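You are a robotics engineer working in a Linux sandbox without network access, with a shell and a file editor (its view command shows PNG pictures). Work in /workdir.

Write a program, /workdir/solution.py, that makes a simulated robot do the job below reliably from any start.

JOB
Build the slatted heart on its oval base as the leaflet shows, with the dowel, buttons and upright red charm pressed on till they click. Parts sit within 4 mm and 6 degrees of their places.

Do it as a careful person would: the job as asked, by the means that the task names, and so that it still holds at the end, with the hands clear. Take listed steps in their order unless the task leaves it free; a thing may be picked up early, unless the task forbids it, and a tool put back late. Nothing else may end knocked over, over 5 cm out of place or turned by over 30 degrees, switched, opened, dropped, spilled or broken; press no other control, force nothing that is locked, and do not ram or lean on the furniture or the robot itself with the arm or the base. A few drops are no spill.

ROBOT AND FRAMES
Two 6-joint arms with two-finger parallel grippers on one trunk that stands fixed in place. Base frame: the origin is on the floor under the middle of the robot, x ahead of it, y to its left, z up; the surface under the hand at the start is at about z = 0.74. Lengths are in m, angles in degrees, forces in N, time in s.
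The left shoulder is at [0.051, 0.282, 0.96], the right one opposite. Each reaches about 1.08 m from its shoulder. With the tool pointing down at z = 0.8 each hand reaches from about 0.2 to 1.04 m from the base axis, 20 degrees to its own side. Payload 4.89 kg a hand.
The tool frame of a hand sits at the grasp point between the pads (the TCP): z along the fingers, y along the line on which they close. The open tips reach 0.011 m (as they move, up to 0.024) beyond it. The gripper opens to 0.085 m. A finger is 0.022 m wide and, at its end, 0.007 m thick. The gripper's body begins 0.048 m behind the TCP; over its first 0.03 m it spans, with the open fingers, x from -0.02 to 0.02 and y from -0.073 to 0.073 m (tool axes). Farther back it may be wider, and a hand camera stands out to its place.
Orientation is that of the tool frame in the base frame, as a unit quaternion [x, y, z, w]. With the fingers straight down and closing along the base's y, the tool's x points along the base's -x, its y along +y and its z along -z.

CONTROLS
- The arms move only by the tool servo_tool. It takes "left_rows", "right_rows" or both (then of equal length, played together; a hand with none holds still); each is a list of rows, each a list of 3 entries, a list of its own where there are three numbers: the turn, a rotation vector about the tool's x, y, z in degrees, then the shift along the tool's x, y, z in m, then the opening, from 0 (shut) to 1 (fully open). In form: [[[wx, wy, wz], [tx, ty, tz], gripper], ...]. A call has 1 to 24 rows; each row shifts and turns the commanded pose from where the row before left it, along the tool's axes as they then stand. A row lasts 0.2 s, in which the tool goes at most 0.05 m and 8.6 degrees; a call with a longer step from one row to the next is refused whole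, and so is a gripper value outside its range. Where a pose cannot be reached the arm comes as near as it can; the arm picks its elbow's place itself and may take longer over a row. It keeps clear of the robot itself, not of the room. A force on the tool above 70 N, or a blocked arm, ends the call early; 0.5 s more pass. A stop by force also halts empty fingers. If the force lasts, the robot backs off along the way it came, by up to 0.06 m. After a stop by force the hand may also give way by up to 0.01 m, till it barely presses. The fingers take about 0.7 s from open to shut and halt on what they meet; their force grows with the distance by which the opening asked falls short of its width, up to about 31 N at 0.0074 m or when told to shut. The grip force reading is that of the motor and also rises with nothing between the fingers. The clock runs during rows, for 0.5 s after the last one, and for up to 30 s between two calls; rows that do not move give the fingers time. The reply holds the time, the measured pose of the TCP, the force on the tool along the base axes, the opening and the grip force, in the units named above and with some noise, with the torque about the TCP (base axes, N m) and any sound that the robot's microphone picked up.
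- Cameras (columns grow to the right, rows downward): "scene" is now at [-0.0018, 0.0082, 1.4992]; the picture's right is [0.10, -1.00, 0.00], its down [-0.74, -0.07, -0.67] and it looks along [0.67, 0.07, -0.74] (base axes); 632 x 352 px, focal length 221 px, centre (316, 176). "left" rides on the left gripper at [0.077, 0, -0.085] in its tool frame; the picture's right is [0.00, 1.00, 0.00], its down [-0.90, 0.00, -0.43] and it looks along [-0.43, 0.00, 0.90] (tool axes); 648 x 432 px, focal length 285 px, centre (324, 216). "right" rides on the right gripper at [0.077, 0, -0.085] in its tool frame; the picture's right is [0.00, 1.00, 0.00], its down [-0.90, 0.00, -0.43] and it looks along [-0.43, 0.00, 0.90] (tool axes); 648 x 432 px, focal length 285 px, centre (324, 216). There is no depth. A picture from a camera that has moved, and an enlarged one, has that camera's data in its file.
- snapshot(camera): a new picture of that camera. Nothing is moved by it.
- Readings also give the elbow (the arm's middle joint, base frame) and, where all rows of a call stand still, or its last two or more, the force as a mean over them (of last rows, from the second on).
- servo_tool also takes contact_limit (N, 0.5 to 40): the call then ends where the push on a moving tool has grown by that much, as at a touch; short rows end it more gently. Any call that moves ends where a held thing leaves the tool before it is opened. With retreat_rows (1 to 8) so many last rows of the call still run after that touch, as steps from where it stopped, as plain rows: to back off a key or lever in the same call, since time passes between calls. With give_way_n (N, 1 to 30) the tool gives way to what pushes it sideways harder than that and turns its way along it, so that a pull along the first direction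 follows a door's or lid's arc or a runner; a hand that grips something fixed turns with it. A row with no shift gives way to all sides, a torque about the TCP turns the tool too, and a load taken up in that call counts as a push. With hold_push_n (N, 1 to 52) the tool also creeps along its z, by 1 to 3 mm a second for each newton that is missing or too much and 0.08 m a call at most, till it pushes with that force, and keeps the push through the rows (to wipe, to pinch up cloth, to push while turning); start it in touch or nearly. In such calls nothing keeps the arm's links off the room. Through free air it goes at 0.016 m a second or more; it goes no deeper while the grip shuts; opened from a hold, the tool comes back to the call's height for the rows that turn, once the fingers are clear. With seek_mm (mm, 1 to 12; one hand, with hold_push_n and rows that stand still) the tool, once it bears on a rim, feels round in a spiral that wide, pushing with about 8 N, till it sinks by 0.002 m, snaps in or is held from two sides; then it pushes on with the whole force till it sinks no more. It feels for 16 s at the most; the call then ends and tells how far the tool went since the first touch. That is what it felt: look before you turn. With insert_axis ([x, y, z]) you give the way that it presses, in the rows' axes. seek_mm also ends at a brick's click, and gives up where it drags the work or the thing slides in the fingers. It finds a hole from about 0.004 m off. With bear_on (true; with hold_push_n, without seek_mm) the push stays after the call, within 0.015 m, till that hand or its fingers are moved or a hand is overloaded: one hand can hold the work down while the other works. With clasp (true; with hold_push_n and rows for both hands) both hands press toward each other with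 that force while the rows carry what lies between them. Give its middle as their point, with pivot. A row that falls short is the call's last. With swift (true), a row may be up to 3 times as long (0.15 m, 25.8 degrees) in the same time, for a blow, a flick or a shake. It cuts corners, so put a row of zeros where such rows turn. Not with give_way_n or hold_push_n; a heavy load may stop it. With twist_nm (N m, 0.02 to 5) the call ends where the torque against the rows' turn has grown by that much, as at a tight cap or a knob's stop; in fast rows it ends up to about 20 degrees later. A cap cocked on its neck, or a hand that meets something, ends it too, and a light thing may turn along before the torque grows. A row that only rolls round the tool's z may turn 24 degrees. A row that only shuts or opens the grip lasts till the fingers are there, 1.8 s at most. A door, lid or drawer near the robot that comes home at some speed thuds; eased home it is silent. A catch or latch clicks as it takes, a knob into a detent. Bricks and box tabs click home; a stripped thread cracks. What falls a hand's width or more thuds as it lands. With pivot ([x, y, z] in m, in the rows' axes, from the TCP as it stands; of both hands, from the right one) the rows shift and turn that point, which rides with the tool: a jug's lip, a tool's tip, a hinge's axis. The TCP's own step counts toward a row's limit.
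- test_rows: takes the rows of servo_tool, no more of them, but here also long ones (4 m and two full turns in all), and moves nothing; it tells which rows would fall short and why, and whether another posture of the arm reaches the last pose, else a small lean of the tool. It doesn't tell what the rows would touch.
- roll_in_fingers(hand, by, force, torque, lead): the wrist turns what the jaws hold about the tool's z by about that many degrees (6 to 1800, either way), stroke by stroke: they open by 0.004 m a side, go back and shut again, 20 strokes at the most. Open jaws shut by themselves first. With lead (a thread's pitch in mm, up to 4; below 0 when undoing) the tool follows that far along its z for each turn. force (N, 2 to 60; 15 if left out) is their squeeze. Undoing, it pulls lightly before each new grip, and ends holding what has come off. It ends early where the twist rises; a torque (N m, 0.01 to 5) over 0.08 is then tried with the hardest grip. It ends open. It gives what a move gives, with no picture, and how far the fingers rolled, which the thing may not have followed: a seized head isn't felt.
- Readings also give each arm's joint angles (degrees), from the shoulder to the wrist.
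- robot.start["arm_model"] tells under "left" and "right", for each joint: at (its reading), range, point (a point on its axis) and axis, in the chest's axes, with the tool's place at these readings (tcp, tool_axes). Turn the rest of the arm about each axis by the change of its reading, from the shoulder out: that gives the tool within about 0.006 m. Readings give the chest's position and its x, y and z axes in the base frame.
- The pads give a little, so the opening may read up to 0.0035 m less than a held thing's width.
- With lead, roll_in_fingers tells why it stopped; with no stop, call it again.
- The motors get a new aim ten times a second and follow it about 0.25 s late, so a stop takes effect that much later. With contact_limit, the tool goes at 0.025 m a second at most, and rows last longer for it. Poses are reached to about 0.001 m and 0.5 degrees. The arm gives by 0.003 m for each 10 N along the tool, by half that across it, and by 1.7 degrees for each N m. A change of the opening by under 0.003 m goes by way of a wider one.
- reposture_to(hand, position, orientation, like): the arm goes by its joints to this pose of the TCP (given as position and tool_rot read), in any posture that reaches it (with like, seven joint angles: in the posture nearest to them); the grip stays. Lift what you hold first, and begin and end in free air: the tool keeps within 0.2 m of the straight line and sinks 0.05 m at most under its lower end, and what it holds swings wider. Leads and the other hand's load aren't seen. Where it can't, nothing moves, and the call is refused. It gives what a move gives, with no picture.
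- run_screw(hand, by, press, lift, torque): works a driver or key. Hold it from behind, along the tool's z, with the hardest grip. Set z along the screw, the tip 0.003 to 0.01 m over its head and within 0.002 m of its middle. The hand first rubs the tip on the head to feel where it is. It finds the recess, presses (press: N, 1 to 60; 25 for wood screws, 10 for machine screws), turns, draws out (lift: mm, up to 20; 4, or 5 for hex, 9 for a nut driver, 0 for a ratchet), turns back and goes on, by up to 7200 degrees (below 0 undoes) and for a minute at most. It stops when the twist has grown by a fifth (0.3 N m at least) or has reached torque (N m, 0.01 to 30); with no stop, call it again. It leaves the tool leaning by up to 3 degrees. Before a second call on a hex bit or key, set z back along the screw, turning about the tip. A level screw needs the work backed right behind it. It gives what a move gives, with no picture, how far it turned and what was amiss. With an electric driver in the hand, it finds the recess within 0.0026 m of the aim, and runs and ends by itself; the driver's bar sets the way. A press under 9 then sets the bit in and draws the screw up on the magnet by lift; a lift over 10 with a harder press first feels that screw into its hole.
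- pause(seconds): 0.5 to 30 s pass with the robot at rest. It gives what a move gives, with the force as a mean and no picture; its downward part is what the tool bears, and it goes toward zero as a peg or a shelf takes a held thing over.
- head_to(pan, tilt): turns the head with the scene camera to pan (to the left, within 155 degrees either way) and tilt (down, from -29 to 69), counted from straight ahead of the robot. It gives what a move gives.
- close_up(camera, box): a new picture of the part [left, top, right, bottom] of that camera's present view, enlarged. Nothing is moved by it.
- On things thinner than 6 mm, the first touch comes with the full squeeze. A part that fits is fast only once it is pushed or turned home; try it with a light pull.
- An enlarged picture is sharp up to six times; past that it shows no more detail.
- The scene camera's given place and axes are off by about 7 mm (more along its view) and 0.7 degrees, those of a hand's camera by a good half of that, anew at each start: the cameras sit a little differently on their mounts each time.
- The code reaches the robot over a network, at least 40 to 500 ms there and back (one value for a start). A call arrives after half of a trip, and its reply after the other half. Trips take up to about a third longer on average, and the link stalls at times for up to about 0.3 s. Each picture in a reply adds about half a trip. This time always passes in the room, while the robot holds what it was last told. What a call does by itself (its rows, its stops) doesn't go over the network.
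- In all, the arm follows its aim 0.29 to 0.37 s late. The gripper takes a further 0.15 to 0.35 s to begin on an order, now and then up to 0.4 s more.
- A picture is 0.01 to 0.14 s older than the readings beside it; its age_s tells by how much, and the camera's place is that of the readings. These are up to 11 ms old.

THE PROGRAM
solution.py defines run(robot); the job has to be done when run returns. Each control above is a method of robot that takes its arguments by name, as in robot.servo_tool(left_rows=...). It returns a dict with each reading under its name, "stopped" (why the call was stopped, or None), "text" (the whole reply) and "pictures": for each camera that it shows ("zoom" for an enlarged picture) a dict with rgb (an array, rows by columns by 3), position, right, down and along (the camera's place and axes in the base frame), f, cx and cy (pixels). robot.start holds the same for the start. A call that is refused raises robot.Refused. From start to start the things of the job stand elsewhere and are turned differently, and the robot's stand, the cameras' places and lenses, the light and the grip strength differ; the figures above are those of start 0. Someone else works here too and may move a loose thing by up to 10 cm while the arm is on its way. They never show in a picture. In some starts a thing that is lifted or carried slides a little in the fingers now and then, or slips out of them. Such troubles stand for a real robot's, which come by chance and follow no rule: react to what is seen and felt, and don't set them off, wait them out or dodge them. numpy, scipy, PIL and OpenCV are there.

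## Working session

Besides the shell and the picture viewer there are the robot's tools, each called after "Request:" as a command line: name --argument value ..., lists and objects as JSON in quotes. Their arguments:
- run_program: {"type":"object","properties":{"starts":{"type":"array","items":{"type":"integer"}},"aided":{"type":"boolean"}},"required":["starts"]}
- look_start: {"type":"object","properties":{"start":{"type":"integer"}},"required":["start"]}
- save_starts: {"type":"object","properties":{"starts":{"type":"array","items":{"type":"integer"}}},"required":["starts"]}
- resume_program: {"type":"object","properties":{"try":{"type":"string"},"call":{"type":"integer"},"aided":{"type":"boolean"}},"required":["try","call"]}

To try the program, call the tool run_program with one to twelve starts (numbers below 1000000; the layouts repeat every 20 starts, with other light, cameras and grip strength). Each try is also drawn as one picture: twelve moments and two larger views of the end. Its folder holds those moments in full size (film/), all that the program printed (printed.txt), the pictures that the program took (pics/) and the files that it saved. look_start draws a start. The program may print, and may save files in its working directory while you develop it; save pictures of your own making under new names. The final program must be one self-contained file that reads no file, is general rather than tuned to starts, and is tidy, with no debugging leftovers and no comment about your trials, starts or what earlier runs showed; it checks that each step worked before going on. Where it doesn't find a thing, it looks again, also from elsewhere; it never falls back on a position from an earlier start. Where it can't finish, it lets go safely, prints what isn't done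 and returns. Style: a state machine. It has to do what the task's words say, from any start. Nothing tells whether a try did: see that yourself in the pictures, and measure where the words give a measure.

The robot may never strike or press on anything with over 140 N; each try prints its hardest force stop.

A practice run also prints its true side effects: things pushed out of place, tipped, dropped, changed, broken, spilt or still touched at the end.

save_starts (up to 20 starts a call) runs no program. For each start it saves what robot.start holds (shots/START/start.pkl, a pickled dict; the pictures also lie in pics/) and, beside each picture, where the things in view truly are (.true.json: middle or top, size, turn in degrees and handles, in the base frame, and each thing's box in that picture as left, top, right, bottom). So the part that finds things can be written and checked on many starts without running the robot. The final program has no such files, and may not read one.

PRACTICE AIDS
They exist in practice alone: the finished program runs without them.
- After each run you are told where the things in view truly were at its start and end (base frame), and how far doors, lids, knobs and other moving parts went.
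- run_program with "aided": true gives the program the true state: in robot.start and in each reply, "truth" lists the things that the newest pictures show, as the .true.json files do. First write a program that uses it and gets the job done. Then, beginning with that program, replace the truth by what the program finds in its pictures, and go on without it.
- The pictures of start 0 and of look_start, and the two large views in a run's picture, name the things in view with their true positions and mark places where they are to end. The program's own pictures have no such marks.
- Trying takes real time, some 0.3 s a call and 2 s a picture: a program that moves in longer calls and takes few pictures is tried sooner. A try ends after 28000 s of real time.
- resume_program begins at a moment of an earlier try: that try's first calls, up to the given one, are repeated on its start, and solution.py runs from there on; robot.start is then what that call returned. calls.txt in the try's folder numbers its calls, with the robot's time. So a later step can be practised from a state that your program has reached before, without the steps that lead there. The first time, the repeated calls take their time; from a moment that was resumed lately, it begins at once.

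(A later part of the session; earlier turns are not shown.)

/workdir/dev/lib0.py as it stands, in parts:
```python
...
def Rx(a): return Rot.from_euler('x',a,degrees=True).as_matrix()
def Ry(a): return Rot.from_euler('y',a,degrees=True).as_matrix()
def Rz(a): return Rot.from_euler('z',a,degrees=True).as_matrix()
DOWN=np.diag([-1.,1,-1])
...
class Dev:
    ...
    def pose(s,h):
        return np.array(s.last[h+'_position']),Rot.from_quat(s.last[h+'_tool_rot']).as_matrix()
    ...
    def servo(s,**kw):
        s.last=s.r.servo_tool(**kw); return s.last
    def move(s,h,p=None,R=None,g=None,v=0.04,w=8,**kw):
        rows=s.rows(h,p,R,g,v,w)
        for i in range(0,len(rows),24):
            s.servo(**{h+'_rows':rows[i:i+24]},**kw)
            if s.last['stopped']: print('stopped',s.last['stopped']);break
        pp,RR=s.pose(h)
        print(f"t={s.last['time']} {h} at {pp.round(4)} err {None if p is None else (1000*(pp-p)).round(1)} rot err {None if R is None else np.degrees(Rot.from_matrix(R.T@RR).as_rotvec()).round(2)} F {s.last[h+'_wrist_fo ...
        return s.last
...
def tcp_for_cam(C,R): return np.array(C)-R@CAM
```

View /workdir/pics/m.png

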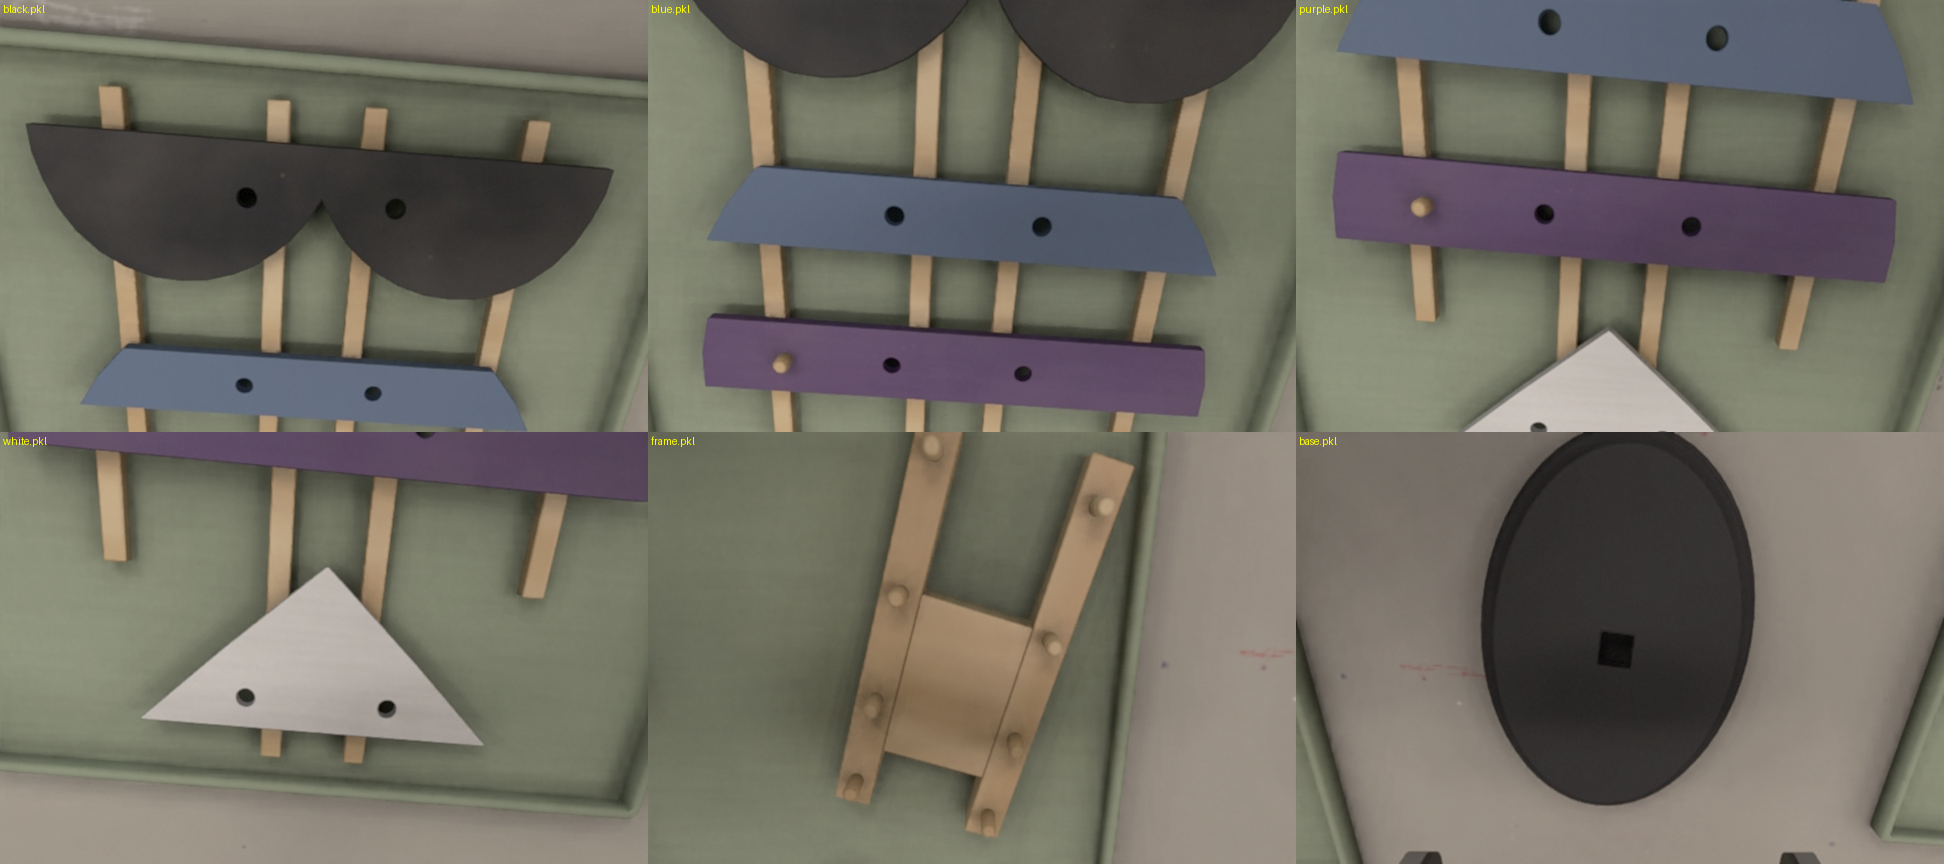

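View /workdir/pics/m2.png

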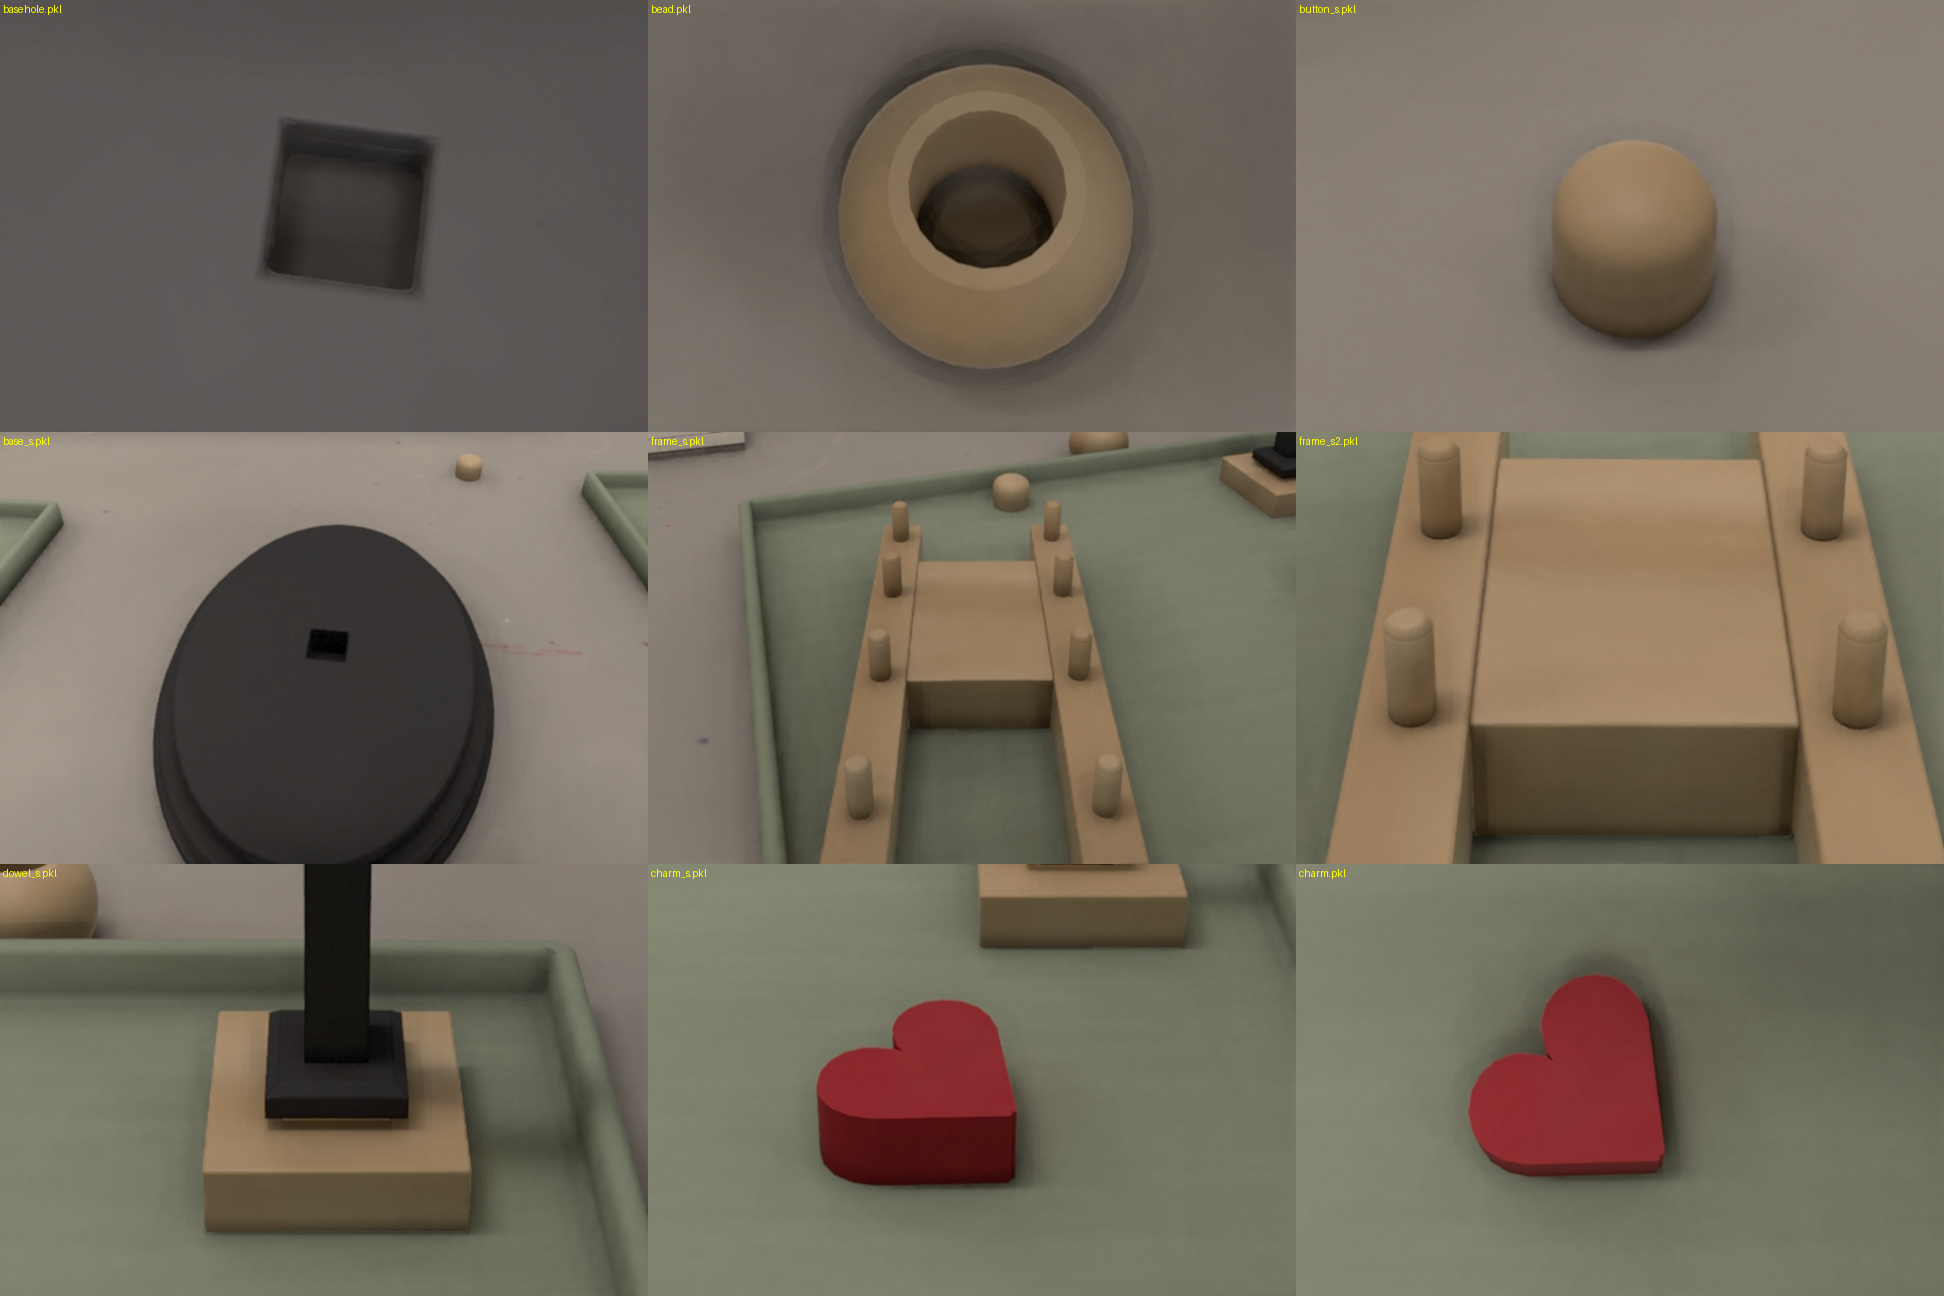

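```bash
cd /workdir; python3 - <<'E'
import pickle,numpy as np
from scipy.spatial.transform import Rotation as Rot
np.set_printoptions(precision=4,suppress=True,linewidth=200)
for i in range(0,20,2):
    s=pickle.load(open(f'shots/{i}/start.pkl','rb'))
    for h in('left','right'):
        p=s['pictures'][h];R=Rot.from_quat(s[h+'_tool_rot']).as_matrix();t=np.array(s[h+'_position'])
        m=s['arm_model'][h]
        print(i,h,R.T@(p['position']-t),R.T@p['right'],R.T@p['along'],p['f'],p['rgb'].shape, m['point'][0], np.array(m['tcp'])+s['chest position']-t)
    p=s['pictures']['scene'];print('   scene',p['position'],p['f'],p['rgb'].shape,s['head pan, tilt'])
E
```

```text
0 left [ 0.078  -0.0003 -0.0838] [ 0.0007  1.     -0.0007] [-0.429   0.0009  0.9033] 284.6 (432, 648, 3) [0.06, 0.42, 0.0] [0.0002 0.0002 0.    ]
0 right [ 0.0771  0.     -0.0848] [ 0.0005  1.     -0.0012] [-0.429   0.0013  0.9033] 284.6 (432, 648, 3) [0.06, -0.42, 0.0] [ 0.      0.0003 -0.0002]
   scene [-0.0018  0.0082  1.4992] 220.7 (352, 632, 3) [5.6, 47.7]
2 left [ 0.0756  0.     -0.0841] [-0.0009  1.      0.0004] [-0.43   -0.0007  0.9028] 284.6 (432, 648, 3) [0.06, 0.42, 0.0] [-0.0001  0.0004  0.0001]
2 right [ 0.0766  0.     -0.085 ] [-0.0012  1.      0.0004] [-0.4302 -0.0009  0.9027] 284.6 (432, 648, 3) [0.06, -0.42, 0.0] [-0.0001  0.0001 -0.0001]
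   scene [-0.0114 -0.0008  1.4865] 233.6 (352, 632, 3) [-0.6, 56.8]
4 left [ 0.0781  0.0006 -0.0837] [0.0003 1.     0.001 ] [-0.4307 -0.0007  0.9025] 284.6 (432, 648, 3) [0.06, 0.42, 0.0] [-0.0001 -0.0001  0.    ]
4 right [ 0.077   0.0001 -0.0848] [0.0003 1.     0.0011] [-0.4304 -0.0009  0.9026] 284.6 (432, 648, 3) [0.06, -0.42, 0.0] [-0.0002  0.0001 -0.0002]
   scene [0.0037 0.0017 1.5081] 248.3 (352, 632, 3) [1.1, 41.9]
6 left [ 0.0758 -0.0002 -0.084 ] [ 0.0008  1.     -0.0003] [-0.4318  0.0006  0.902 ] 284.6 (432, 648, 3) [0.06, 0.42, 0.0] [0.0001 0.0001 0.    ]
6 right [ 0.0768 -0.0001 -0.0851] [ 0.0007  1.     -0.0002] [-0.4316  0.0005  0.9021] 284.6 (432, 648, 3) [0.06, -0.42, 0.0] [ 0.     -0.0003  0.0001]
   scene [ 0.0025 -0.0026  1.5058] 244.5 (352, 632, 3) [-1.6, 43.3]
8 left [ 0.0754 -0.     -0.0834] [-0.0003  1.      0.0012] [-0.4294 -0.0013  0.9032] 284.6 (432, 648, 3) [0.06, 0.42, 0.0] [ 0.0003 -0.0003  0.    ]
8 right [ 0.0769  0.0002 -0.085 ] [0.0014 1.     0.0009] [-0.4288 -0.0002  0.9034] 284.6 (432, 648, 3) [0.06, -0.42, 0.0] [-0.0001 -0.0003  0.0001]
   scene [-0.0057 -0.0006  1.4932] 244.8 (352, 632, 3) [-0.4, 51.9]
10 left [ 0.076   0.0007 -0.084 ] [0.0016 1.     0.0003] [-0.43    0.0004  0.9028] 284.6 (432, 648, 3) [0.06, 0.42, 0.0] [ 0.     -0.0001  0.    ]
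10 right [ 0.0766  0.0002 -0.0849] [ 0.0013  1.     -0.0003] [-0.4307  0.0008  0.9025] 284.6 (432, 648, 3) [0.06, -0.42, 0.0] [ 0.0001  0.     -0.0002]
   scene [-0.0173  0.0127  1.4816] 268.3 (352, 632, 3) [10.5, 60.7]
12 left [ 0.0762 -0.0016 -0.0838] [ 0.0009  1.     -0.0006] [-0.4312  0.0009  0.9022] 284.6 (432, 648, 3) [0.06, 0.42, 0.0] [ 0.0001 -0.0002  0.0001]
12 right [ 0.077  -0.0003 -0.0853] [ 0.001   1.     -0.0007] [-0.4322  0.0011  0.9018] 284.6 (432, 648, 3) [0.06, -0.42, 0.0] [-0.0004 -0.0002  0.0001]
   scene [-0.0123 -0.0118  1.4866] 251.5 (352, 632, 3) [-9.1, 56.8]
14 left [ 0.0763  0.0015 -0.0833] [-0.0015  1.      0.0007] [-0.43   -0.0013  0.9029] 284.6 (432, 648, 3) [0.06, 0.42, 0.0] [-0.0001 -0.0001  0.0001]
14 right [ 0.0771  0.0003 -0.0847] [0.0006 1.     0.0005] [-0.4299 -0.0002  0.9028] 284.6 (432, 648, 3) [0.06, -0.42, 0.0] [-0.0002 -0.0002  0.    ]
   scene [-0.0058 -0.0095  1.4938] 279.6 (352, 632, 3) [-6.8, 51.4]
16 left [ 0.0783 -0.0009 -0.0834] [0.0002 1.     0.001 ] [-0.4302 -0.0008  0.9028] 284.6 (432, 648, 3) [0.06, 0.42, 0.0] [-0.0001 -0.0001 -0.0002]
16 right [ 0.0769 -0.0002 -0.085 ] [0.     1.     0.0007] [-0.4301 -0.0007  0.9028] 284.6 (432, 648, 3) [0.06, -0.42, 0.0] [ 0.      0.     -0.0002]
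   scene [-0.0001  0.0078  1.502 ] 223.1 (352, 632, 3) [5.2, 45.9]
18 left [ 0.0758  0.0014 -0.0835] [0.0006 1.     0.0007] [-0.4299 -0.0004  0.9029] 284.6 (432, 648, 3) [0.06, 0.42, 0.0] [ 0.      0.     -0.0001]
18 right [ 0.077   0.0001 -0.085 ] [0.0005 1.     0.0002] [-0.4304  0.      0.9027] 284.6 (432, 648, 3) [0.06, -0.42, 0.0] [-0.0002 -0.0001 -0.0001]
   scene [-0.0083 -0.0133  1.4913] 267.2 (352, 632, 3) [-9.7, 53.2]
```

```bash
cd /workdir; cat > dev/e3.py <<'E'
import pickle,time
def run(robot):
    d=Dev(robot)
    log=[]
    def snap(h):
        r=robot.snapshot(camera=h)
        log.append((h,r['pictures'][h],{k:v for k,v in d.last.items() if k!='pictures'},{k:v for k,v in r.items() if k!='pictures'}))
    for h,sg in(('left',1),('right',-1)):
        P=np.array([0.86,0.05,0.80])
        for yaw,pit,roll,dist in [(0,-20,0,.33),(40,-20,0,.33),(-40,-20,0,.33),(0,-50,0,.36),(0,0,0,.3),(0,-20,25,.33),(0,-20,-25,.33),(80*sg,-5,0,.33),(-80*sg,-5,0,.33),(0,-20,0,.42),(0,-20,0,.26)]:
            R=Ry(pit)@Rx(roll)@Rz(yaw)@DOWN
            al=R@np.array([-0.43,0,0.9])
            p=tcp_for_cam(P-al*dist,R)
            d.move(h,p,R); snap(h)
        d.move(h,[0.55,0.35*sg,1.05],DOWN)
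    pickle.dump(log,open('calib.pkl','wb'))
    h='right'
    print('small steps')
    for dz in [0,0,0.0005,0.0005,0.0005,-0.0005,-0.0005,-0.0005,0,0]:
        r=d.servo(right_rows=[[[0,0,0],[dz,0,0],1]]);print(dz,r['time'],r['right_position'],r['right_tool_rot'],r['right_wrist_force'])
    for k in range(4): d.move(h,[0.6,-0.3,1.0],DOWN)
    print(robot.test_rows(right_rows=[[[0,90,0],[0,0,0],1]]))
    print({k:v for k,v in robot.pause(seconds=1).items() if k!='text'})
    print(log[-1][3])
E
cat dev/lib0.py dev/e3.py > solution.py
```

```text
(no output)
```

Request:
run_program --starts '[0]'

```text
start 0: the program ran to its end; ended at 89 s after 62 calls; force stops 0; side effects: none; picture: runs/005_start0/film.png
truly, at the start (base frame, m): oval base middle [0.709, 0.045, 0.749], turned 173.0 degrees; large bead middle [0.658, -0.363, 0.757], turned -70.0 degrees; large bead middle [0.863, -0.278, 0.752], turned 15.0 degrees; large bead middle [0.517, -0.05, 0.752], turned 122.0 degrees; batten frame middle [0.715, -0.169, 0.761], turned 73.0 degrees; white slat middle [0.766, 0.333, 0.756], turned -95.0 degrees; blue slat middle [0.631, 0.345, 0.756], turned -95.0 degrees; purple slat middle [0.692, 0.339, 0.76], turned -95.0 degrees; black slat middle [0.561, 0.351, 0.756], turned -95.0 degrees; square dowel middle [0.8, -0.34, 0.844], turned -90.0 degrees; wooden button middle [0.864, -0.043, 0.747], turned 93.0 degrees; wooden button middle [0.56, -0.322, 0.752], turned -54.0 degrees; wooden button middle [0.733, -0.398, 0.747], turned -170.0 degrees; wooden button middle [0.948, -0.344, 0.747], turned -29.0 degrees; wooden button middle [0.826, -0.219, 0.752], turned -159.0 degrees; wooden button middle [0.589, -0.014, 0.747], turned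 -173.0 degrees
truly, at the end (base frame, m): oval base middle [0.709, 0.045, 0.749], turned 173.0 degrees; large bead middle [0.658, -0.363, 0.757], turned -70.0 degrees; large bead middle [0.863, -0.278, 0.752], turned 15.0 degrees; large bead middle [0.517, -0.05, 0.752], turned 122.0 degrees; batten frame middle [0.715, -0.169, 0.761], turned 73.0 degrees; white slat middle [0.766, 0.333, 0.756], turned -95.0 degrees; blue slat middle [0.631, 0.345, 0.756], turned -95.0 degrees; purple slat middle [0.692, 0.339, 0.76], turned -95.0 degrees; black slat middle [0.561, 0.351, 0.756], turned -95.0 degrees; square dowel middle [0.8, -0.34, 0.844], turned -90.0 degrees; wooden button middle [0.864, -0.043, 0.747], turned 93.0 degrees; wooden button middle [0.56, -0.322, 0.752], turned -54.0 degrees; wooden button middle [0.733, -0.398, 0.747], turned -170.0 degrees; wooden button middle [0.948, -0.344, 0.747], turned -29.0 degrees; wooden button middle [0.826, -0.219, 0.752], turned -159.0 degrees; wooden button middle [0.589, -0.014, 0.747], turned -173.0 degrees
-0.001] [-0.5, -0.2, -1.3]
0 73.9 [0.5516, -0.3511, 1.05] [-0.003, 1.0, -0.001, -0.001] [0.5, -1.7, 1.4]
0.0005 74.9 [0.5506, -0.351, 1.0498] [-0.003, 1.0, -0.001, -0.001] [0.2, 0.8, -0.6]
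0.0005 75.9 [0.5506, -0.351, 1.0497] [-0.003, 1.0, -0.001, -0.001] [-0.3, -0.7, 1.1]
0.0005 76.9 [0.5497, -0.3512, 1.05] [-0.003, 1.0, -0.001, -0.001] [0.3, -0.6, 0.3]
-0.0005 78.0 [0.5497, -0.3512, 1.0499] [-0.003, 1.0, -0.001, -0.001] [-1.0, 0.5, 0.7]
-0.0005 79.0 [0.5507, -0.3512, 1.05] [-0.003, 1.0, -0.001, -0.001] [-0.3, -0.5, -0.3]
-0.0005 80.1 [0.5508, -0.3523, 1.0489] [-0.003, 1.0, -0.001, -0.001] [0.3, -0.8, 0.5]
0 81.1 [0.5508, -0.3522, 1.0489] [-0.003, 1.0, -0.001, -0.001] [0.5, -0.9, 0.4]
0 82.1 [0.5508, -0.3522, 1.0489] [-0.003, 1.0, -0.001, -0.001] [-0.1, -0.1, 0.5]
t=83.5 right at [ 0.5995 -0.2988  1.0008] err [-0.5  1.2  0.8] rot err [-0.11 -0.11  0.11] F [0.5, -1.1, 0.3] gap 0.0851 q [-1.4, 9.3, 0.0, 101.1, 110.5, 89.9, -1.4]
t=84.6 right at [ 0.6008 -0.3009  0.9996] err [ 0.8 -0.9 -0.4] rot err [-0.34 -0.23  0.11] F [-0.3, 0.0, -0.6] gap 0.0851 q [-1.7, 9.4, 0.0, 101.2, 110.8, 89.7, -1.7]
t=85.6 right at [ 0.5997 -0.2998  1.0005] err [-0.3  0.2  0.5] rot err [0.34 0.34 0.11] F [-0.4, 1.1, -0.1] gap 0.0851 q [-1.3, 9.5, 0.0, 100.8, 110.0, 90.3, -1.3]
t=86.7 right at [ 0.6008 -0.2999  0.9996] err [ 0.8  0.1 -0.4] rot err [-0.34 -0.23 -0.46] F [-0.8, 0.2, 0.3] gap 0.0851 q [-1.6, 9.4, 0.0, 101.2, 110.8, 89.7, -2.1]
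{'stopped': None, 'text': 'every row is in reach', 'every row is in reach': '', 'pictures': {}}
{'stopped': None, 'time': 88.7, 'left_position': [0.551, 0.3517, 1.0488], 'left_tool_rot': [0.001, 1.0, -0.002, 0.0], 'left_wrist_force': [-1.0, 0.7, -0.7], 'left_mean force': [0.16, -0.05, -0.15], 'left_moment': [0.02, -0.01, -0.02], 'left_finger_gap': 0.0852, 'left_grip_force': 0.1, 'left_joint angles': [-7.8, -0.4, 0.0, 104.3, 103.9, 89.8, -7.9], 'left_elbow': [0.0606, 0.4119, 1.3844], 'right_position': [0.6007, -0.3, 0.9996], 'right_tool_rot': [-0.004, 1.0, 0.002, 0.002], 'right_wrist_force': [0.3, -0.5, 0.3], 'right_mean force': [0.11, 0.11, 0.06], 'right_moment': [-0.01, -0.01, 0.04], 'right_finger_gap': 0.0851, 'right_grip_force': 0.0, 'right_joint angles': [-1.6, 9.4, 0.0, 101.2, 110.8, 89.8, -2.0], 'right_elbow': [0.1284, -0.4163, 1.3766], 'chest position': [0.0001, 0.0002, 0.9601], 'chest axes': [[1.0, 0.0, 0.0], [0.0, 1.0, 0.0], [0.0, 0.0, 1.0]], 'head pan, tilt': [5.6, 47.7], 'pictures': {}}
{'stopped': None, 'text': 'taken', 'taken': ''}
```

```bash
cd /workdir; cut -c1-200 runs/005_start0/printed.txt | head -45
```

```text
t=2.2 left at [0.7272 0.0494 0.9773] err [ 0.7 -0.6  0.3] rot err [-0.09  0.19  0.13] F [0.2, 0.2, -0.2] gap 0.0852 q [21.2, 31.5, 0.0, 80.8, 130.9, 97.1, 19.9]
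t=4.6 left at [0.7397 0.0089 0.9826] err [-1.1  0.6  0.4] rot err [ 0.15 -0.07 -0.42] F [-0.3, -0.1, 0.1] gap 0.0852 q [23.9, 35.5, 0.0, 73.6, 127.6, 98.0, 63.0]
t=8.1 left at [0.7419 0.0922 0.9812] err [ 1.1  0.5 -1. ] rot err [ 0.22 -0.09  0.47] F [0.0, 0.8, -0.4] gap 0.0852 q [17.3, 30.2, 0.0, 82.6, 131.9, 95.6, -24.2]
t=10.7 left at [0.6282 0.0495 0.8937] err [ 1.3 -0.5 -0.3] rot err [-0.15  0.1  -0.31] F [-0.1, 0.2, 0.0] gap 0.0852 q [29.6, 34.3, 0.0, 113.8, 194.0, 112.4, 20.4]
t=13.3 left at [0.8055 0.0498 0.9869] err [-2.5 -0.2  1.9] rot err [-0.11 -0.11  0.11] F [0.1, -0.6, -0.2] gap 0.0852 q [17.2, 50.9, 0.0, 39.1, 90.0, 90.1, 17.1]
t=15.3 left at [ 0.7356 -0.0393  0.9566] err [ 2.3  0.3 -1.8] rot err [-0.26 -0.01 -0.24] F [1.2, 0.4, -0.1] gap 0.0852 q [33.7, 50.2, 0.0, 50.3, 101.9, 121.7, 38.1]
t=18.1 left at [0.7322 0.1383 0.9586] err [-1.1 -1.3  0.2] rot err [0.   0.21 0.12] F [-0.7, 0.1, 0.1] gap 0.0852 q [4.4, 26.2, 0.0, 96.7, 144.6, 66.6, 4.3]
t=21.6 left at [ 0.8307 -0.0136  1.0101] err [ 0.4  0.3 -0.1] rot err [ 0.11 -0.15 -0.25] F [-0.4, 0.3, -0.6] gap 0.0852 q [21.2, 60.9, 0.0, 17.8, 83.4, 92.0, 101.4]
t=27.1 left at [0.8319 0.1146 1.0107] err [1.6 0.7 0.5] rot err [ 0.13 -0.21  0.16] F [-0.3, -0.6, -1.8] gap 0.0852 q [12.5, 46.3, 0.0, 45.1, 96.3, 90.8, -67.7]
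t=30.6 left at [0.6615 0.0498 1.0388] err [-0.9 -0.2 -1.1] rot err [ 0.13 -0.15  0.09] F [0.1, 0.6, -0.1] gap 0.0852 q [23.3, 21.4, 0.0, 86.7, 126.8, 97.7, 22.0]
t=32.6 left at [0.7764 0.0508 0.9286] err [0.1 0.8 0.5] rot err [-0.29  0.08 -0.3 ] F [-0.6, 0.2, -0.1] gap 0.0852 q [19.8, 39.6, 0.0, 75.0, 133.3, 96.8, 18.9]
t=35.8 left at [0.551  0.3517 1.0486] err [ 1.   1.7 -1.4] rot err [ 0.23 -0.23  0.11] F [0.1, -0.5, 0.1] gap 0.0852 q [-8.0, -0.6, 0.0, 104.6, 104.2, 89.6, -8.1]
t=38.7 right at [0.7261 0.0509 0.9771] err [-0.4  0.9  0.1] rot err [ 0.   -0.04  0.  ] F [-0.1, 0.4, 0.1] gap 0.0851 q [28.6, 39.1, 0.0, 68.1, 124.9, 99.5, 27.2]
t=41.1 right at [0.7412 0.0072 0.9824] err [ 0.4 -1.1  0.2] rot err [-0.1  -0.12  0.14] F [0.4, -0.3, -0.5] gap 0.0851 q [25.0, 36.8, 0.0, 71.3, 126.5, 98.2, -16.3]
t=44.4 right at [0.7403 0.0919 0.9822] err [-0.5  0.2 -0. ] rot err [ 0.39  0.01 -0.17] F [0.0, 0.4, 0.9] gap 0.0851 q [30.8, 44.5, 0.0, 57.6, 119.0, 100.2, 69.2]
t=47.0 right at [0.6276 0.0502 0.8937] err [ 0.7  0.2 -0.3] rot err [-0.05 -0.16 -0.1 ] F [-1.2, 0.3, -0.5] gap 0.0851 q [38.2, 40.0, 0.0, 101.4, 184.7, 118.3, 26.6]
t=50.1 right at [0.8082 0.0487 0.9847] err [ 0.2 -1.3 -0.3] rot err [-0.23 -0.11  0.34] F [0.3, -0.5, 0.2] gap 0.0851 q [23.3, 69.1, 0.0, 3.8, 73.1, 89.8, 23.6]
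t=52.4 right at [ 0.7331 -0.0391  0.9589] err [-0.2  0.5  0.5] rot err [ 0.13  0.19 -0.03] F [-0.8, -0.6, 0.2] gap 0.0851 q [13.3, 31.0, 0.0, 89.8, 145.8, 70.2, 13.2]
t=55.9 right at [0.7331 0.1395 0.9582] err [-0.2 -0.1 -0.2] rot err [-0.13 -0.03  0.08] F [-0.3, 0.0, -0.4] gap 0.0851 q [39.2, 67.0, 0.0, 16.9, 82.3, 121.5, 44.2]
t=58.7 right at [0.7418 0.1354 0.9626] err [-88.5  21.5 -47.6] rot err [  8.89 -26.52 -67.92] F [-0.2, 0.5, -0.2] gap 0.0851 q [38.0, 72.9, 0.0, 3.4, 74.2, 118.8, 50.5]
t=62.3 right at [ 0.8294 -0.0149  1.0097] err [-0.9 -1.  -0.5] rot err [ 0.02 -0.22 -0.09] F [0.3, 0.1, -0.1] gap 0.0851 q [19.3, 55.5, 0.0, 28.4, 88.7, 91.4, -60.8]
t=65.8 right at [0.6625 0.0514 1.0408] err [0.1 1.4 0.9] rot err [ 0.36 -0.17  0.05] F [-0.1, 1.0, 0.0] gap 0.0851 q [31.3, 29.9, 0.0, 73.4, 120.6, 100.6, 29.9]
t=68.0 right at [0.7772 0.0519 0.9275] err [ 0.9  1.9 -0.6] rot err [-0.07  0.19  0.25] F [0.0, -0.3, 0.7] gap 0.0851 q [26.9, 47.4, 0.0, 60.9, 126.1, 98.8, 25.6]
t=71.8 right at [ 0.5517 -0.3512  1.0498] err [ 1.7 -1.2 -0.2] rot err [-0.11 -0.11 -0.34] F [-0.1, -0.8, 0.2] gap 0.0851 q [-7.7, -0.4, 0.0, 104.2, 103.8, 89.9, -8.1]
small steps
0 72.8 [0.5516, -0.3511, 1.05] [-0.003, 1.0, -0.002, -0.001] [-0.5, -0.2, -1.3]
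0 73.9 [0.5516, -0.3511, 1.05] [-0.003, 1.0, -0.001, -0.001] [0.5, -1.7, 1.4]
0.0005 74.9 [0.5506, -0.351, 1.0498] [-0.003, 1.0, -0.001, -0.001] [0.2, 0.8, -0.6]
0.0005 75.9 [0.5506, -0.351, 1.0497] [-0.003, 1.0, -0.001, -0.001] [-0.3, -0.7, 1.1]
0.0005 76.9 [0.5497, -0.3512, 1.05] [-0.003, 1.0, -0.001, -0.001] [0.3, -0.6, 0.3]
-0.0005 78.0 [0.5497, -0.3512, 1.0499] [-0.003, 1.0, -0.001, -0.001] [-1.0, 0.5, 0.7]
-0.0005 79.0 [0.5507, -0.3512, 1.05] [-0.003, 1.0, -0.001, -0.001] [-0.3, -0.5, -0.3]
-0.0005 80.1 [0.5508, -0.3523, 1.0489] [-0.003, 1.0, -0.001, -0.001] [0.3, -0.8, 0.5]
0 81.1 [0.5508, -0.3522, 1.0489] [-0.003, 1.0, -0.001, -0.001] [0.5, -0.9, 0.4]
0 82.1 [0.5508, -0.3522, 1.0489] [-0.003, 1.0, -0.001, -0.001] [-0.1, -0.1, 0.5]
t=83.5 right at [ 0.5995 -0.2988  1.0008] err [-0.5  1.2  0.8] rot err [-0.11 -0.11  0.11] F [0.5, -1.1, 0.3] gap 0.0851 q [-1.4, 9.3, 0.0, 101.1, 110.5, 89.9, -1.4]
t=84.6 right at [ 0.6008 -0.3009  0.9996] err [ 0.8 -0.9 -0.4] rot err [-0.34 -0.23  0.11] F [-0.3, 0.0, -0.6] gap 0.0851 q [-1.7, 9.4, 0.0, 101.2, 110.8, 89.7, -1.7]
t=85.6 right at [ 0.5997 -0.2998  1.0005] err [-0.3  0.2  0.5] rot err [0.34 0.34 0.11] F [-0.4, 1.1, -0.1] gap 0.0851 q [-1.3, 9.5, 0.0, 100.8, 110.0, 90.3, -1.3]
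t=86.7 right at [ 0.6008 -0.2999  0.9996] err [ 0.8  0.1 -0.4] rot err [-0.34 -0.23 -0.46] F [-0.8, 0.2, 0.3] gap 0.0851 q [-1.6, 9.4, 0.0, 101.2, 110.8, 89.7, -2.1]
{'stopped': None, 'text': 'every row is in reach', 'every row is in reach': '', 'pictures': {}}
{'stopped': None, 'time': 88.7, 'left_position': [0.551, 0.3517, 1.0488], 'left_tool_rot': [0.001, 1.0, -0.002, 0.0], 'left_wrist_force': [-1.0, 0.7, -0.7], 'left_mean force': [0.16, -0.05, -0.15], 'l
{'stopped': None, 'text': 'taken', 'taken': ''}
```

```bash
cd /workdir; cat > dev/ba1.py <<'E'
import pickle,numpy as np,cv2,sys
from scipy.spatial.transform import Rotation as Rot
from scipy.optimize import least_squares
np.set_printoptions(precision=3,suppress=True,linewidth=200)
log=pickle.load(open(sys.argv[1],'rb'))
sift=cv2.SIFT_create(contrastThreshold=0.02,enable_precise_upscale=True)
for hand in('left','right'):
    V=[]
    for h,p,last,_ in log:
        if h!=hand: continue
        Rc=np.array([p['right'],p['down'],p['along']]).T
        R=Rot.from_quat(last[h+'_tool_rot']).as_matrix();t=np.array(last[h+'_position'])
        print((R.T@(p['position']-t))*1000,R.T@p['right'],R.T@p['along'])
        g=cv2.cvtColor(p['rgb'],cv2.COLOR_RGB2GRAY)
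        k,d=sift.detectAndCompute(g,None)
        uv=np.array([x.pt for x in k])+0.5
        V.append((p['position'],Rot.from_matrix(Rc).as_matrix(),np.c_[(uv-[p['cx'],p['cy']])/p['f'],np.ones(len(uv))],d))
    M=[]
    for i in range(len(V)):
        for j in range(i):
            ms=cv2.BFMatcher().knnMatch(V[i][3],V[j][3],k=2)
            for a,b in ms:
                if a.distance<0.7*b.distance: M.append((i,j,*V[i][2][a.queryIdx],*V[j][2][a.trainIdx]))
    M=np.array(M);I=M[:,0].astype(int);J=M[:,1].astype(int)
    P=np.array([v[0] for v in V]);RR=np.array([v[1] for v in V])
    def res(x,M=M,dep=False):
        I=M[:,0].astype(int);J=M[:,1].astype(int)
        D=Rot.from_rotvec(x[3:6]).as_matrix()
        C=P+RR@x[:3];Rr=RR@D
        def und(a):
            if len(x)==6:return a
            a=a.copy();r2=(a[:,:2]**2).sum(1,keepdims=True);a[:,:2]*=1+x[6]+x[7]*r2;return a
        a=np.einsum('nij,nj->ni',Rr[I],und(M[:,2:5]));b=np.einsum('nij,nj->ni',Rr[J],und(M[:,5:8]))
        a/=np.linalg.norm(a,axis=1)[:,None];b/=np.linalg.norm(b,axis=1)[:,None]
        base=C[J]-C[I];n=np.cross(a,b);nn=np.linalg.norm(n,axis=1)
        s=np.einsum('ni,ni->n',np.cross(base,b),n)/nn**2;t=np.einsum('ni,ni->n',np.cross(base,a),n)/nn**2
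        if dep:return s,t
        return np.einsum('ni,ni->n',base,n)/nn/np.hypot(s,t)*285
    s,t=res(np.zeros(6),dep=True);r=res(np.zeros(6))
    ok=(s>0.15)&(t>0.15)&(s<0.8)&(t<0.8)&(abs(r)<8)
    M=M[ok];print(hand,len(M),'initial',np.median(abs(res(np.zeros(6),M))))
    for n in(6,8):
        o=least_squares(res,np.zeros(n),args=(M,),loss='cauchy',f_scale=0.3,x_scale=0.001)
        print(o.x[:3]*1000,np.degrees(o.x[3:6]),o.x[6:],np.median(abs(o.fun)))
    for k in range(4):
        keep=np.random.rand(len(V))<0.6
        m=M[keep[M[:,0].astype(int)]&keep[M[:,1].astype(int)]]
        o=least_squares(res,np.zeros(6),args=(m,),loss='cauchy',f_scale=0.3,x_scale=0.001)
        print('  sub',np.nonzero(keep)[0],o.x[:3]*1000,np.degrees(o.x[3:6]),np.median(abs(o.fun)))
E
python3 dev/ba1.py runs/005_start0/calib.pkl
```

```text
[ 78.521  -0.145 -83.875] [-0.002  1.     0.001] [-0.43  -0.002  0.903]
[ 77.851   1.014 -83.932] [-0.002  1.    -0.002] [-0.43   0.001  0.903]
[ 77.991  -1.656 -84.743] [ 0.001  1.    -0.001] [-0.428  0.001  0.904]
[ 78.084  -0.358 -85.902] [-0.002  1.    -0.002] [-0.429  0.001  0.903]
[ 77.833  -0.089 -83.256] [ 0.001  1.    -0.001] [-0.429  0.002  0.903]
[ 78.425  -1.055 -84.714] [-0.001  1.    -0.   ] [-0.428 -0.     0.904]
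[ 78.355  -0.146 -84.132] [ 0.001  1.    -0.003] [-0.429  0.003  0.903]
[ 76.981   0.954 -83.76 ] [-0.001  1.    -0.003] [-0.431  0.002  0.902]
[ 77.085  -1.67  -83.776] [0.002 1.    0.001] [-0.43  -0.     0.903]
[ 78.162  -0.221 -83.962] [-0.  1. -0.] [-0.428  0.     0.904]
[ 78.46    0.126 -83.749] [-0.001  1.    -0.   ] [-0.43   0.     0.903]
left 6749 initial 0.41028448087802366
[ 1.518 -4.361  3.463] [ 0.137 -0.139  0.471] [] 0.13838887025822355
[ 1.526 -4.357  2.66 ] [ 0.138 -0.14   0.473] [-0.001 -0.003] 0.13796107792863951
  sub [ 0  1  2  4  6  8  9 10] [ 1.716 -4.078  3.755] [ 0.179 -0.19   0.504] 0.11967559126885954
  sub [ 0  2  3  5  6  7  8  9 10] [ 1.302 -4.389  3.437] [ 0.139 -0.105  0.501] 0.13838969821850972
  sub [ 1  5  6  7  8 10] [ 1.203 -4.505  4.152] [ 0.119 -0.091  0.462] 0.1244141447725941
  sub [ 0  1  2  4  6  7  8 10] [ 1.831 -4.43   3.225] [ 0.137 -0.191  0.519] 0.12359636514471727
[ 77.352  -0.4   -84.73 ] [ 0.     1.    -0.003] [-0.431  0.002  0.903]
[ 77.076   0.305 -84.894] [ 0.     1.    -0.002] [-0.43   0.002  0.903]
[ 76.263  -0.119 -85.252] [ 0.001  1.    -0.001] [-0.428  0.002  0.904]
[ 76.696   0.511 -84.737] [-0.003  1.     0.002] [-0.429 -0.003  0.903]
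[ 77.127  -0.423 -85.256] [ 0.001  1.    -0.001] [-0.428  0.001  0.904]
[ 76.339  -0.076 -85.318] [-0.001  1.    -0.   ] [-0.428 -0.     0.904]
[ 77.001  -0.632 -84.885] [ 0.001  1.    -0.002] [-0.43   0.002  0.903]
[ 76.972  -0.011 -85.063] [ 0.  1. -0.] [-0.429  0.     0.903]
[ 77.118   0.473 -85.425] [-0.002  1.    -0.002] [-0.432  0.001  0.902]
[ 76.78   -0.101 -84.772] [ 0.001  1.    -0.002] [-0.429  0.002  0.903]
[ 76.857  -0.221 -84.658] [ 0.002  1.    -0.   ] [-0.43   0.001  0.903]
right 6701 initial 0.34389268866464623
[ 2.323 -0.65  -6.908] [-0.176 -0.063 -0.127] [] 0.14030866354304045
[ 2.32  -0.85  -9.991] [-0.207 -0.062 -0.122] [-0.008 -0.011] 0.13977262904908758
  sub [ 3  5  6  7  8 10] [ 2.287  0.117 -7.712] [-0.074 -0.015 -0.085] 0.13029264183048564
  sub [0 1 2 3 4 5 6 8 9] [ 2.382 -0.732 -5.151] [-0.187 -0.076 -0.113] 0.14133428313698287
  sub [ 0  1  2  3  4  6  7  8  9 10] [ 2.275 -0.578 -7.001] [-0.181 -0.051 -0.158] 0.14287169787318216
  sub [0 1 3 4 5 6 7 9] [ 2.664 -0.587 -4.409] [-0.148 -0.088 -0.091] 0.1339044541338319
```

```bash
cd /workdir; cat > dev/e4.py <<'E'
import pickle,time
def run(robot):
    d=Dev(robot)
    log=[]
    h='right'
    cp,cR=d.pose(h)
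    def go(p,R,tag,still=0,**kw):
        nonlocal cp,cR
        rows=d.rows(h,p,R,start=(cp,cR),**kw)+[[[0,0,0],[0,0,0],d.g[h]]]*still
        d.servo(right_rows=rows)
        cp,cR=np.array(p,float),R
        pp,RR=d.pose(h)
        log.append((tag,cp.copy(),cR.copy(),d.last['time'],pp,RR,d.last[h+'_joint angles']))
        print(tag,d.last['time'],(1000*(pp-cp)).round(1),np.degrees(Rot.from_matrix(RR@cR.T).as_rotvec()).round(2),d.last[h+'_joint angles'])
    P=np.array([0.6,-0.15,0.95])
    go(P,DOWN,'first')
    for k in range(3): go(P,DOWN,'still',still=3)
    for k in range(14): go(P+[0,0,-0.0003*(k+1)],DOWN,'z.3')
    for k in range(14): go(cp+[0,0.0003,0],DOWN,'y.3')
    for k in range(8): go(cp+[0,-0.0003,0],DOWN,'-y.3')
    for k in range(10): go(cp+[0.0003,0,0],DOWN,'x.3')
    for k in range(8): go(cp+[0,0,-0.003],DOWN,'z3')
    for v in(0.04,0.002):
        for dd in ([0,0,.02],[0,0,.02],[0,0,-.02],[.02,0,0],[-.02,0,0],[0,.02,0],[0,-.02,0]):
            go(P+dd,DOWN,'away');go(P,DOWN,f'back{dd}{v}',v=v)
    pickle.dump(log,open('pos.pkl','wb'))
E
cat dev/lib0.py dev/e4.py > solution.py
```

```text
(no output)
```

Request:
run_program --starts '[0]'

```text
start 0: the program ran to its end; ended at 106 s after 86 calls; force stops 0; side effects: none; picture: runs/006_start0/film.png
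truly, at the start (base frame, m): oval base middle [0.709, 0.045, 0.749], turned 173.0 degrees; large bead middle [0.658, -0.363, 0.757], turned -70.0 degrees; large bead middle [0.863, -0.278, 0.752], turned 15.0 degrees; large bead middle [0.517, -0.05, 0.752], turned 122.0 degrees; batten frame middle [0.715, -0.169, 0.761], turned 73.0 degrees; white slat middle [0.766, 0.333, 0.756], turned -95.0 degrees; blue slat middle [0.631, 0.345, 0.756], turned -95.0 degrees; purple slat middle [0.692, 0.339, 0.76], turned -95.0 degrees; black slat middle [0.561, 0.351, 0.756], turned -95.0 degrees; square dowel middle [0.8, -0.34, 0.844], turned -90.0 degrees; wooden button middle [0.864, -0.043, 0.747], turned 93.0 degrees; wooden button middle [0.56, -0.322, 0.752], turned -54.0 degrees; wooden button middle [0.733, -0.398, 0.747], turned -170.0 degrees; wooden button middle [0.948, -0.344, 0.747], turned -29.0 degrees; wooden button middle [0.826, -0.219, 0.752], turned -159.0 degrees; wooden button middle [0.589, -0.014, 0.747], turned -173.0 degrees
truly, at the end (base frame, m): oval base middle [0.709, 0.045, 0.749], turned 173.0 degrees; large bead middle [0.658, -0.363, 0.757], turned -70.0 degrees; large bead middle [0.863, -0.278, 0.752], turned 15.0 degrees; large bead middle [0.517, -0.05, 0.752], turned 122.0 degrees; batten frame middle [0.715, -0.169, 0.761], turned 73.0 degrees; white slat middle [0.766, 0.333, 0.756], turned -95.0 degrees; blue slat middle [0.631, 0.345, 0.756], turned -95.0 degrees; purple slat middle [0.692, 0.339, 0.76], turned -95.0 degrees; black slat middle [0.561, 0.351, 0.756], turned -95.0 degrees; square dowel middle [0.8, -0.34, 0.844], turned -90.0 degrees; wooden button middle [0.864, -0.043, 0.747], turned 93.0 degrees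; wooden button middle [0.56, -0.322, 0.752], turned -54.0 degrees; wooden button middle [0.733, -0.398, 0.747], turned -170.0 degrees; wooden button middle [0.948, -0.344, 0.747], turned -29.0 degrees; wooden button middle [0.826, -0.219, 0.752], turned -159.0 degrees; wooden button middle [0.589, -0.014, 0.747], turned -173.0 degrees
 95.5, 113.0, 90.0, 13.7]
back[0, 0, 0.02]0.04 65.5 [0.2 0.2 0.4] [0. 0. 0.] [13.8, 18.7, 0.0, 97.1, 115.7, 90.0, 13.8]
away 66.5 [0.1 0.  0. ] [0. 0. 0.] [13.8, 17.5, 0.0, 95.5, 113.1, 90.0, 13.7]
back[0, 0, 0.02]0.04 67.5 [ 0.2 -0.7  0.5] [0. 0. 0.] [13.6, 18.6, 0.0, 97.2, 115.8, 90.0, 13.7]
away 68.6 [-0.7  0.2  0. ] [0. 0. 0.] [13.8, 19.8, 0.0, 98.8, 118.6, 90.0, 13.8]
back[0, 0, -0.02]0.04 69.6 [-0.5  0.1 -0.2] [0. 0. 0.] [13.8, 18.6, 0.0, 97.3, 115.9, 90.0, 13.8]
away 70.6 [0.  0.2 0.1] [0.   0.11 0.  ] [13.3, 20.9, 0.0, 93.9, 114.8, 90.0, 13.3]
back[0.02, 0, 0]0.04 71.7 [ 0.3  0.2 -0.2] [ 0.   -0.11  0.  ] [13.8, 18.6, 0.0, 97.2, 115.9, 90.0, 13.7]
away 72.9 [-0.6  0.5 -0.1] [0. 0. 0.] [14.3, 16.4, 0.0, 100.3, 116.7, 90.0, 14.3]
back[-0.02, 0, 0]0.04 73.9 [-0.6  0.3  0.7] [0. 0. 0.] [13.8, 18.6, 0.0, 97.2, 115.7, 90.0, 13.8]
away 75.0 [-0.2  0.1  0.4] [-0.11  0.    0.  ] [15.6, 19.8, 0.0, 95.5, 115.2, 90.1, 15.7]
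back[0, 0.02, 0]0.04 76.0 [0.5 0.2 0.7] [0.11 0.   0.  ] [13.7, 18.6, 0.0, 97.1, 115.8, 89.9, 13.7]
away 77.0 [0.2 0.2 0.1] [0.11 0.   0.  ] [11.8, 17.5, 0.0, 98.7, 116.2, 89.9, 11.8]
back[0, -0.02, 0]0.04 78.0 [-0.7  0.1  0.2] [-0.11  0.    0.  ] [13.8, 18.6, 0.0, 97.2, 115.8, 90.1, 13.8]
away 79.0 [0.4 0.1 0.4] [0. 0. 0.] [13.7, 17.5, 0.0, 95.5, 113.0, 90.0, 13.7]
back[0, 0, 0.02]0.002 82.1 [ 0.  -0.2  0.3] [0. 0. 0.] [13.7, 18.6, 0.0, 97.2, 115.8, 90.0, 13.7]
away 83.1 [-0.4  0.  -0.5] [0. 0. 0.] [13.7, 17.5, 0.0, 95.6, 113.1, 90.0, 13.7]
back[0, 0, 0.02]0.002 86.2 [-0.5  0.   0.4] [0. 0. 0.] [13.7, 18.6, 0.0, 97.2, 115.8, 90.0, 13.7]
away 87.2 [-0.7  0.   1. ] [0. 0. 0.] [13.7, 19.8, 0.0, 98.7, 118.4, 90.0, 13.7]
back[0, 0, -0.02]0.002 90.2 [0.  0.  0.6] [0. 0. 0.] [13.7, 18.6, 0.0, 97.2, 115.8, 90.0, 13.7]
away 91.3 [-0.3 -0.1  1.1] [0.   0.11 0.  ] [13.3, 20.8, 0.0, 93.9, 114.7, 90.0, 13.3]
back[0.02, 0, 0]0.002 94.3 [ 0.8 -0.3  0.3] [0. 0. 0.] [13.7, 18.7, 0.0, 97.1, 115.8, 90.0, 13.7]
away 95.4 [ 0.7 -0.3 -1. ] [0. 0. 0.] [14.2, 16.5, 0.0, 100.3, 116.8, 90.0, 14.2]
back[-0.02, 0, 0]0.002 98.4 [-0.5  0.6  0.3] [0. 0. 0.] [13.8, 18.6, 0.0, 97.2, 115.8, 90.0, 13.8]
away 99.5 [-0.3  0.1  0.1] [-0.11  0.    0.  ] [15.6, 19.8, 0.0, 95.5, 115.3, 90.1, 15.7]
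back[0, 0.02, 0]0.002 102.3 [ 0.2 -0.1  0.2] [0. 0. 0.] [13.7, 18.6, 0.0, 97.1, 115.8, 90.0, 13.7]
away 103.4 [-0.2  0.2  0.1] [0.11 0.   0.  ] [11.8, 17.5, 0.0, 98.7, 116.3, 89.9, 11.8]
back[0, -0.02, 0]0.002 106.2 [-0.2 -0.6  0.3] [0. 0. 0.] [13.7, 18.6, 0.0, 97.2, 115.8, 90.0, 13.7]
```

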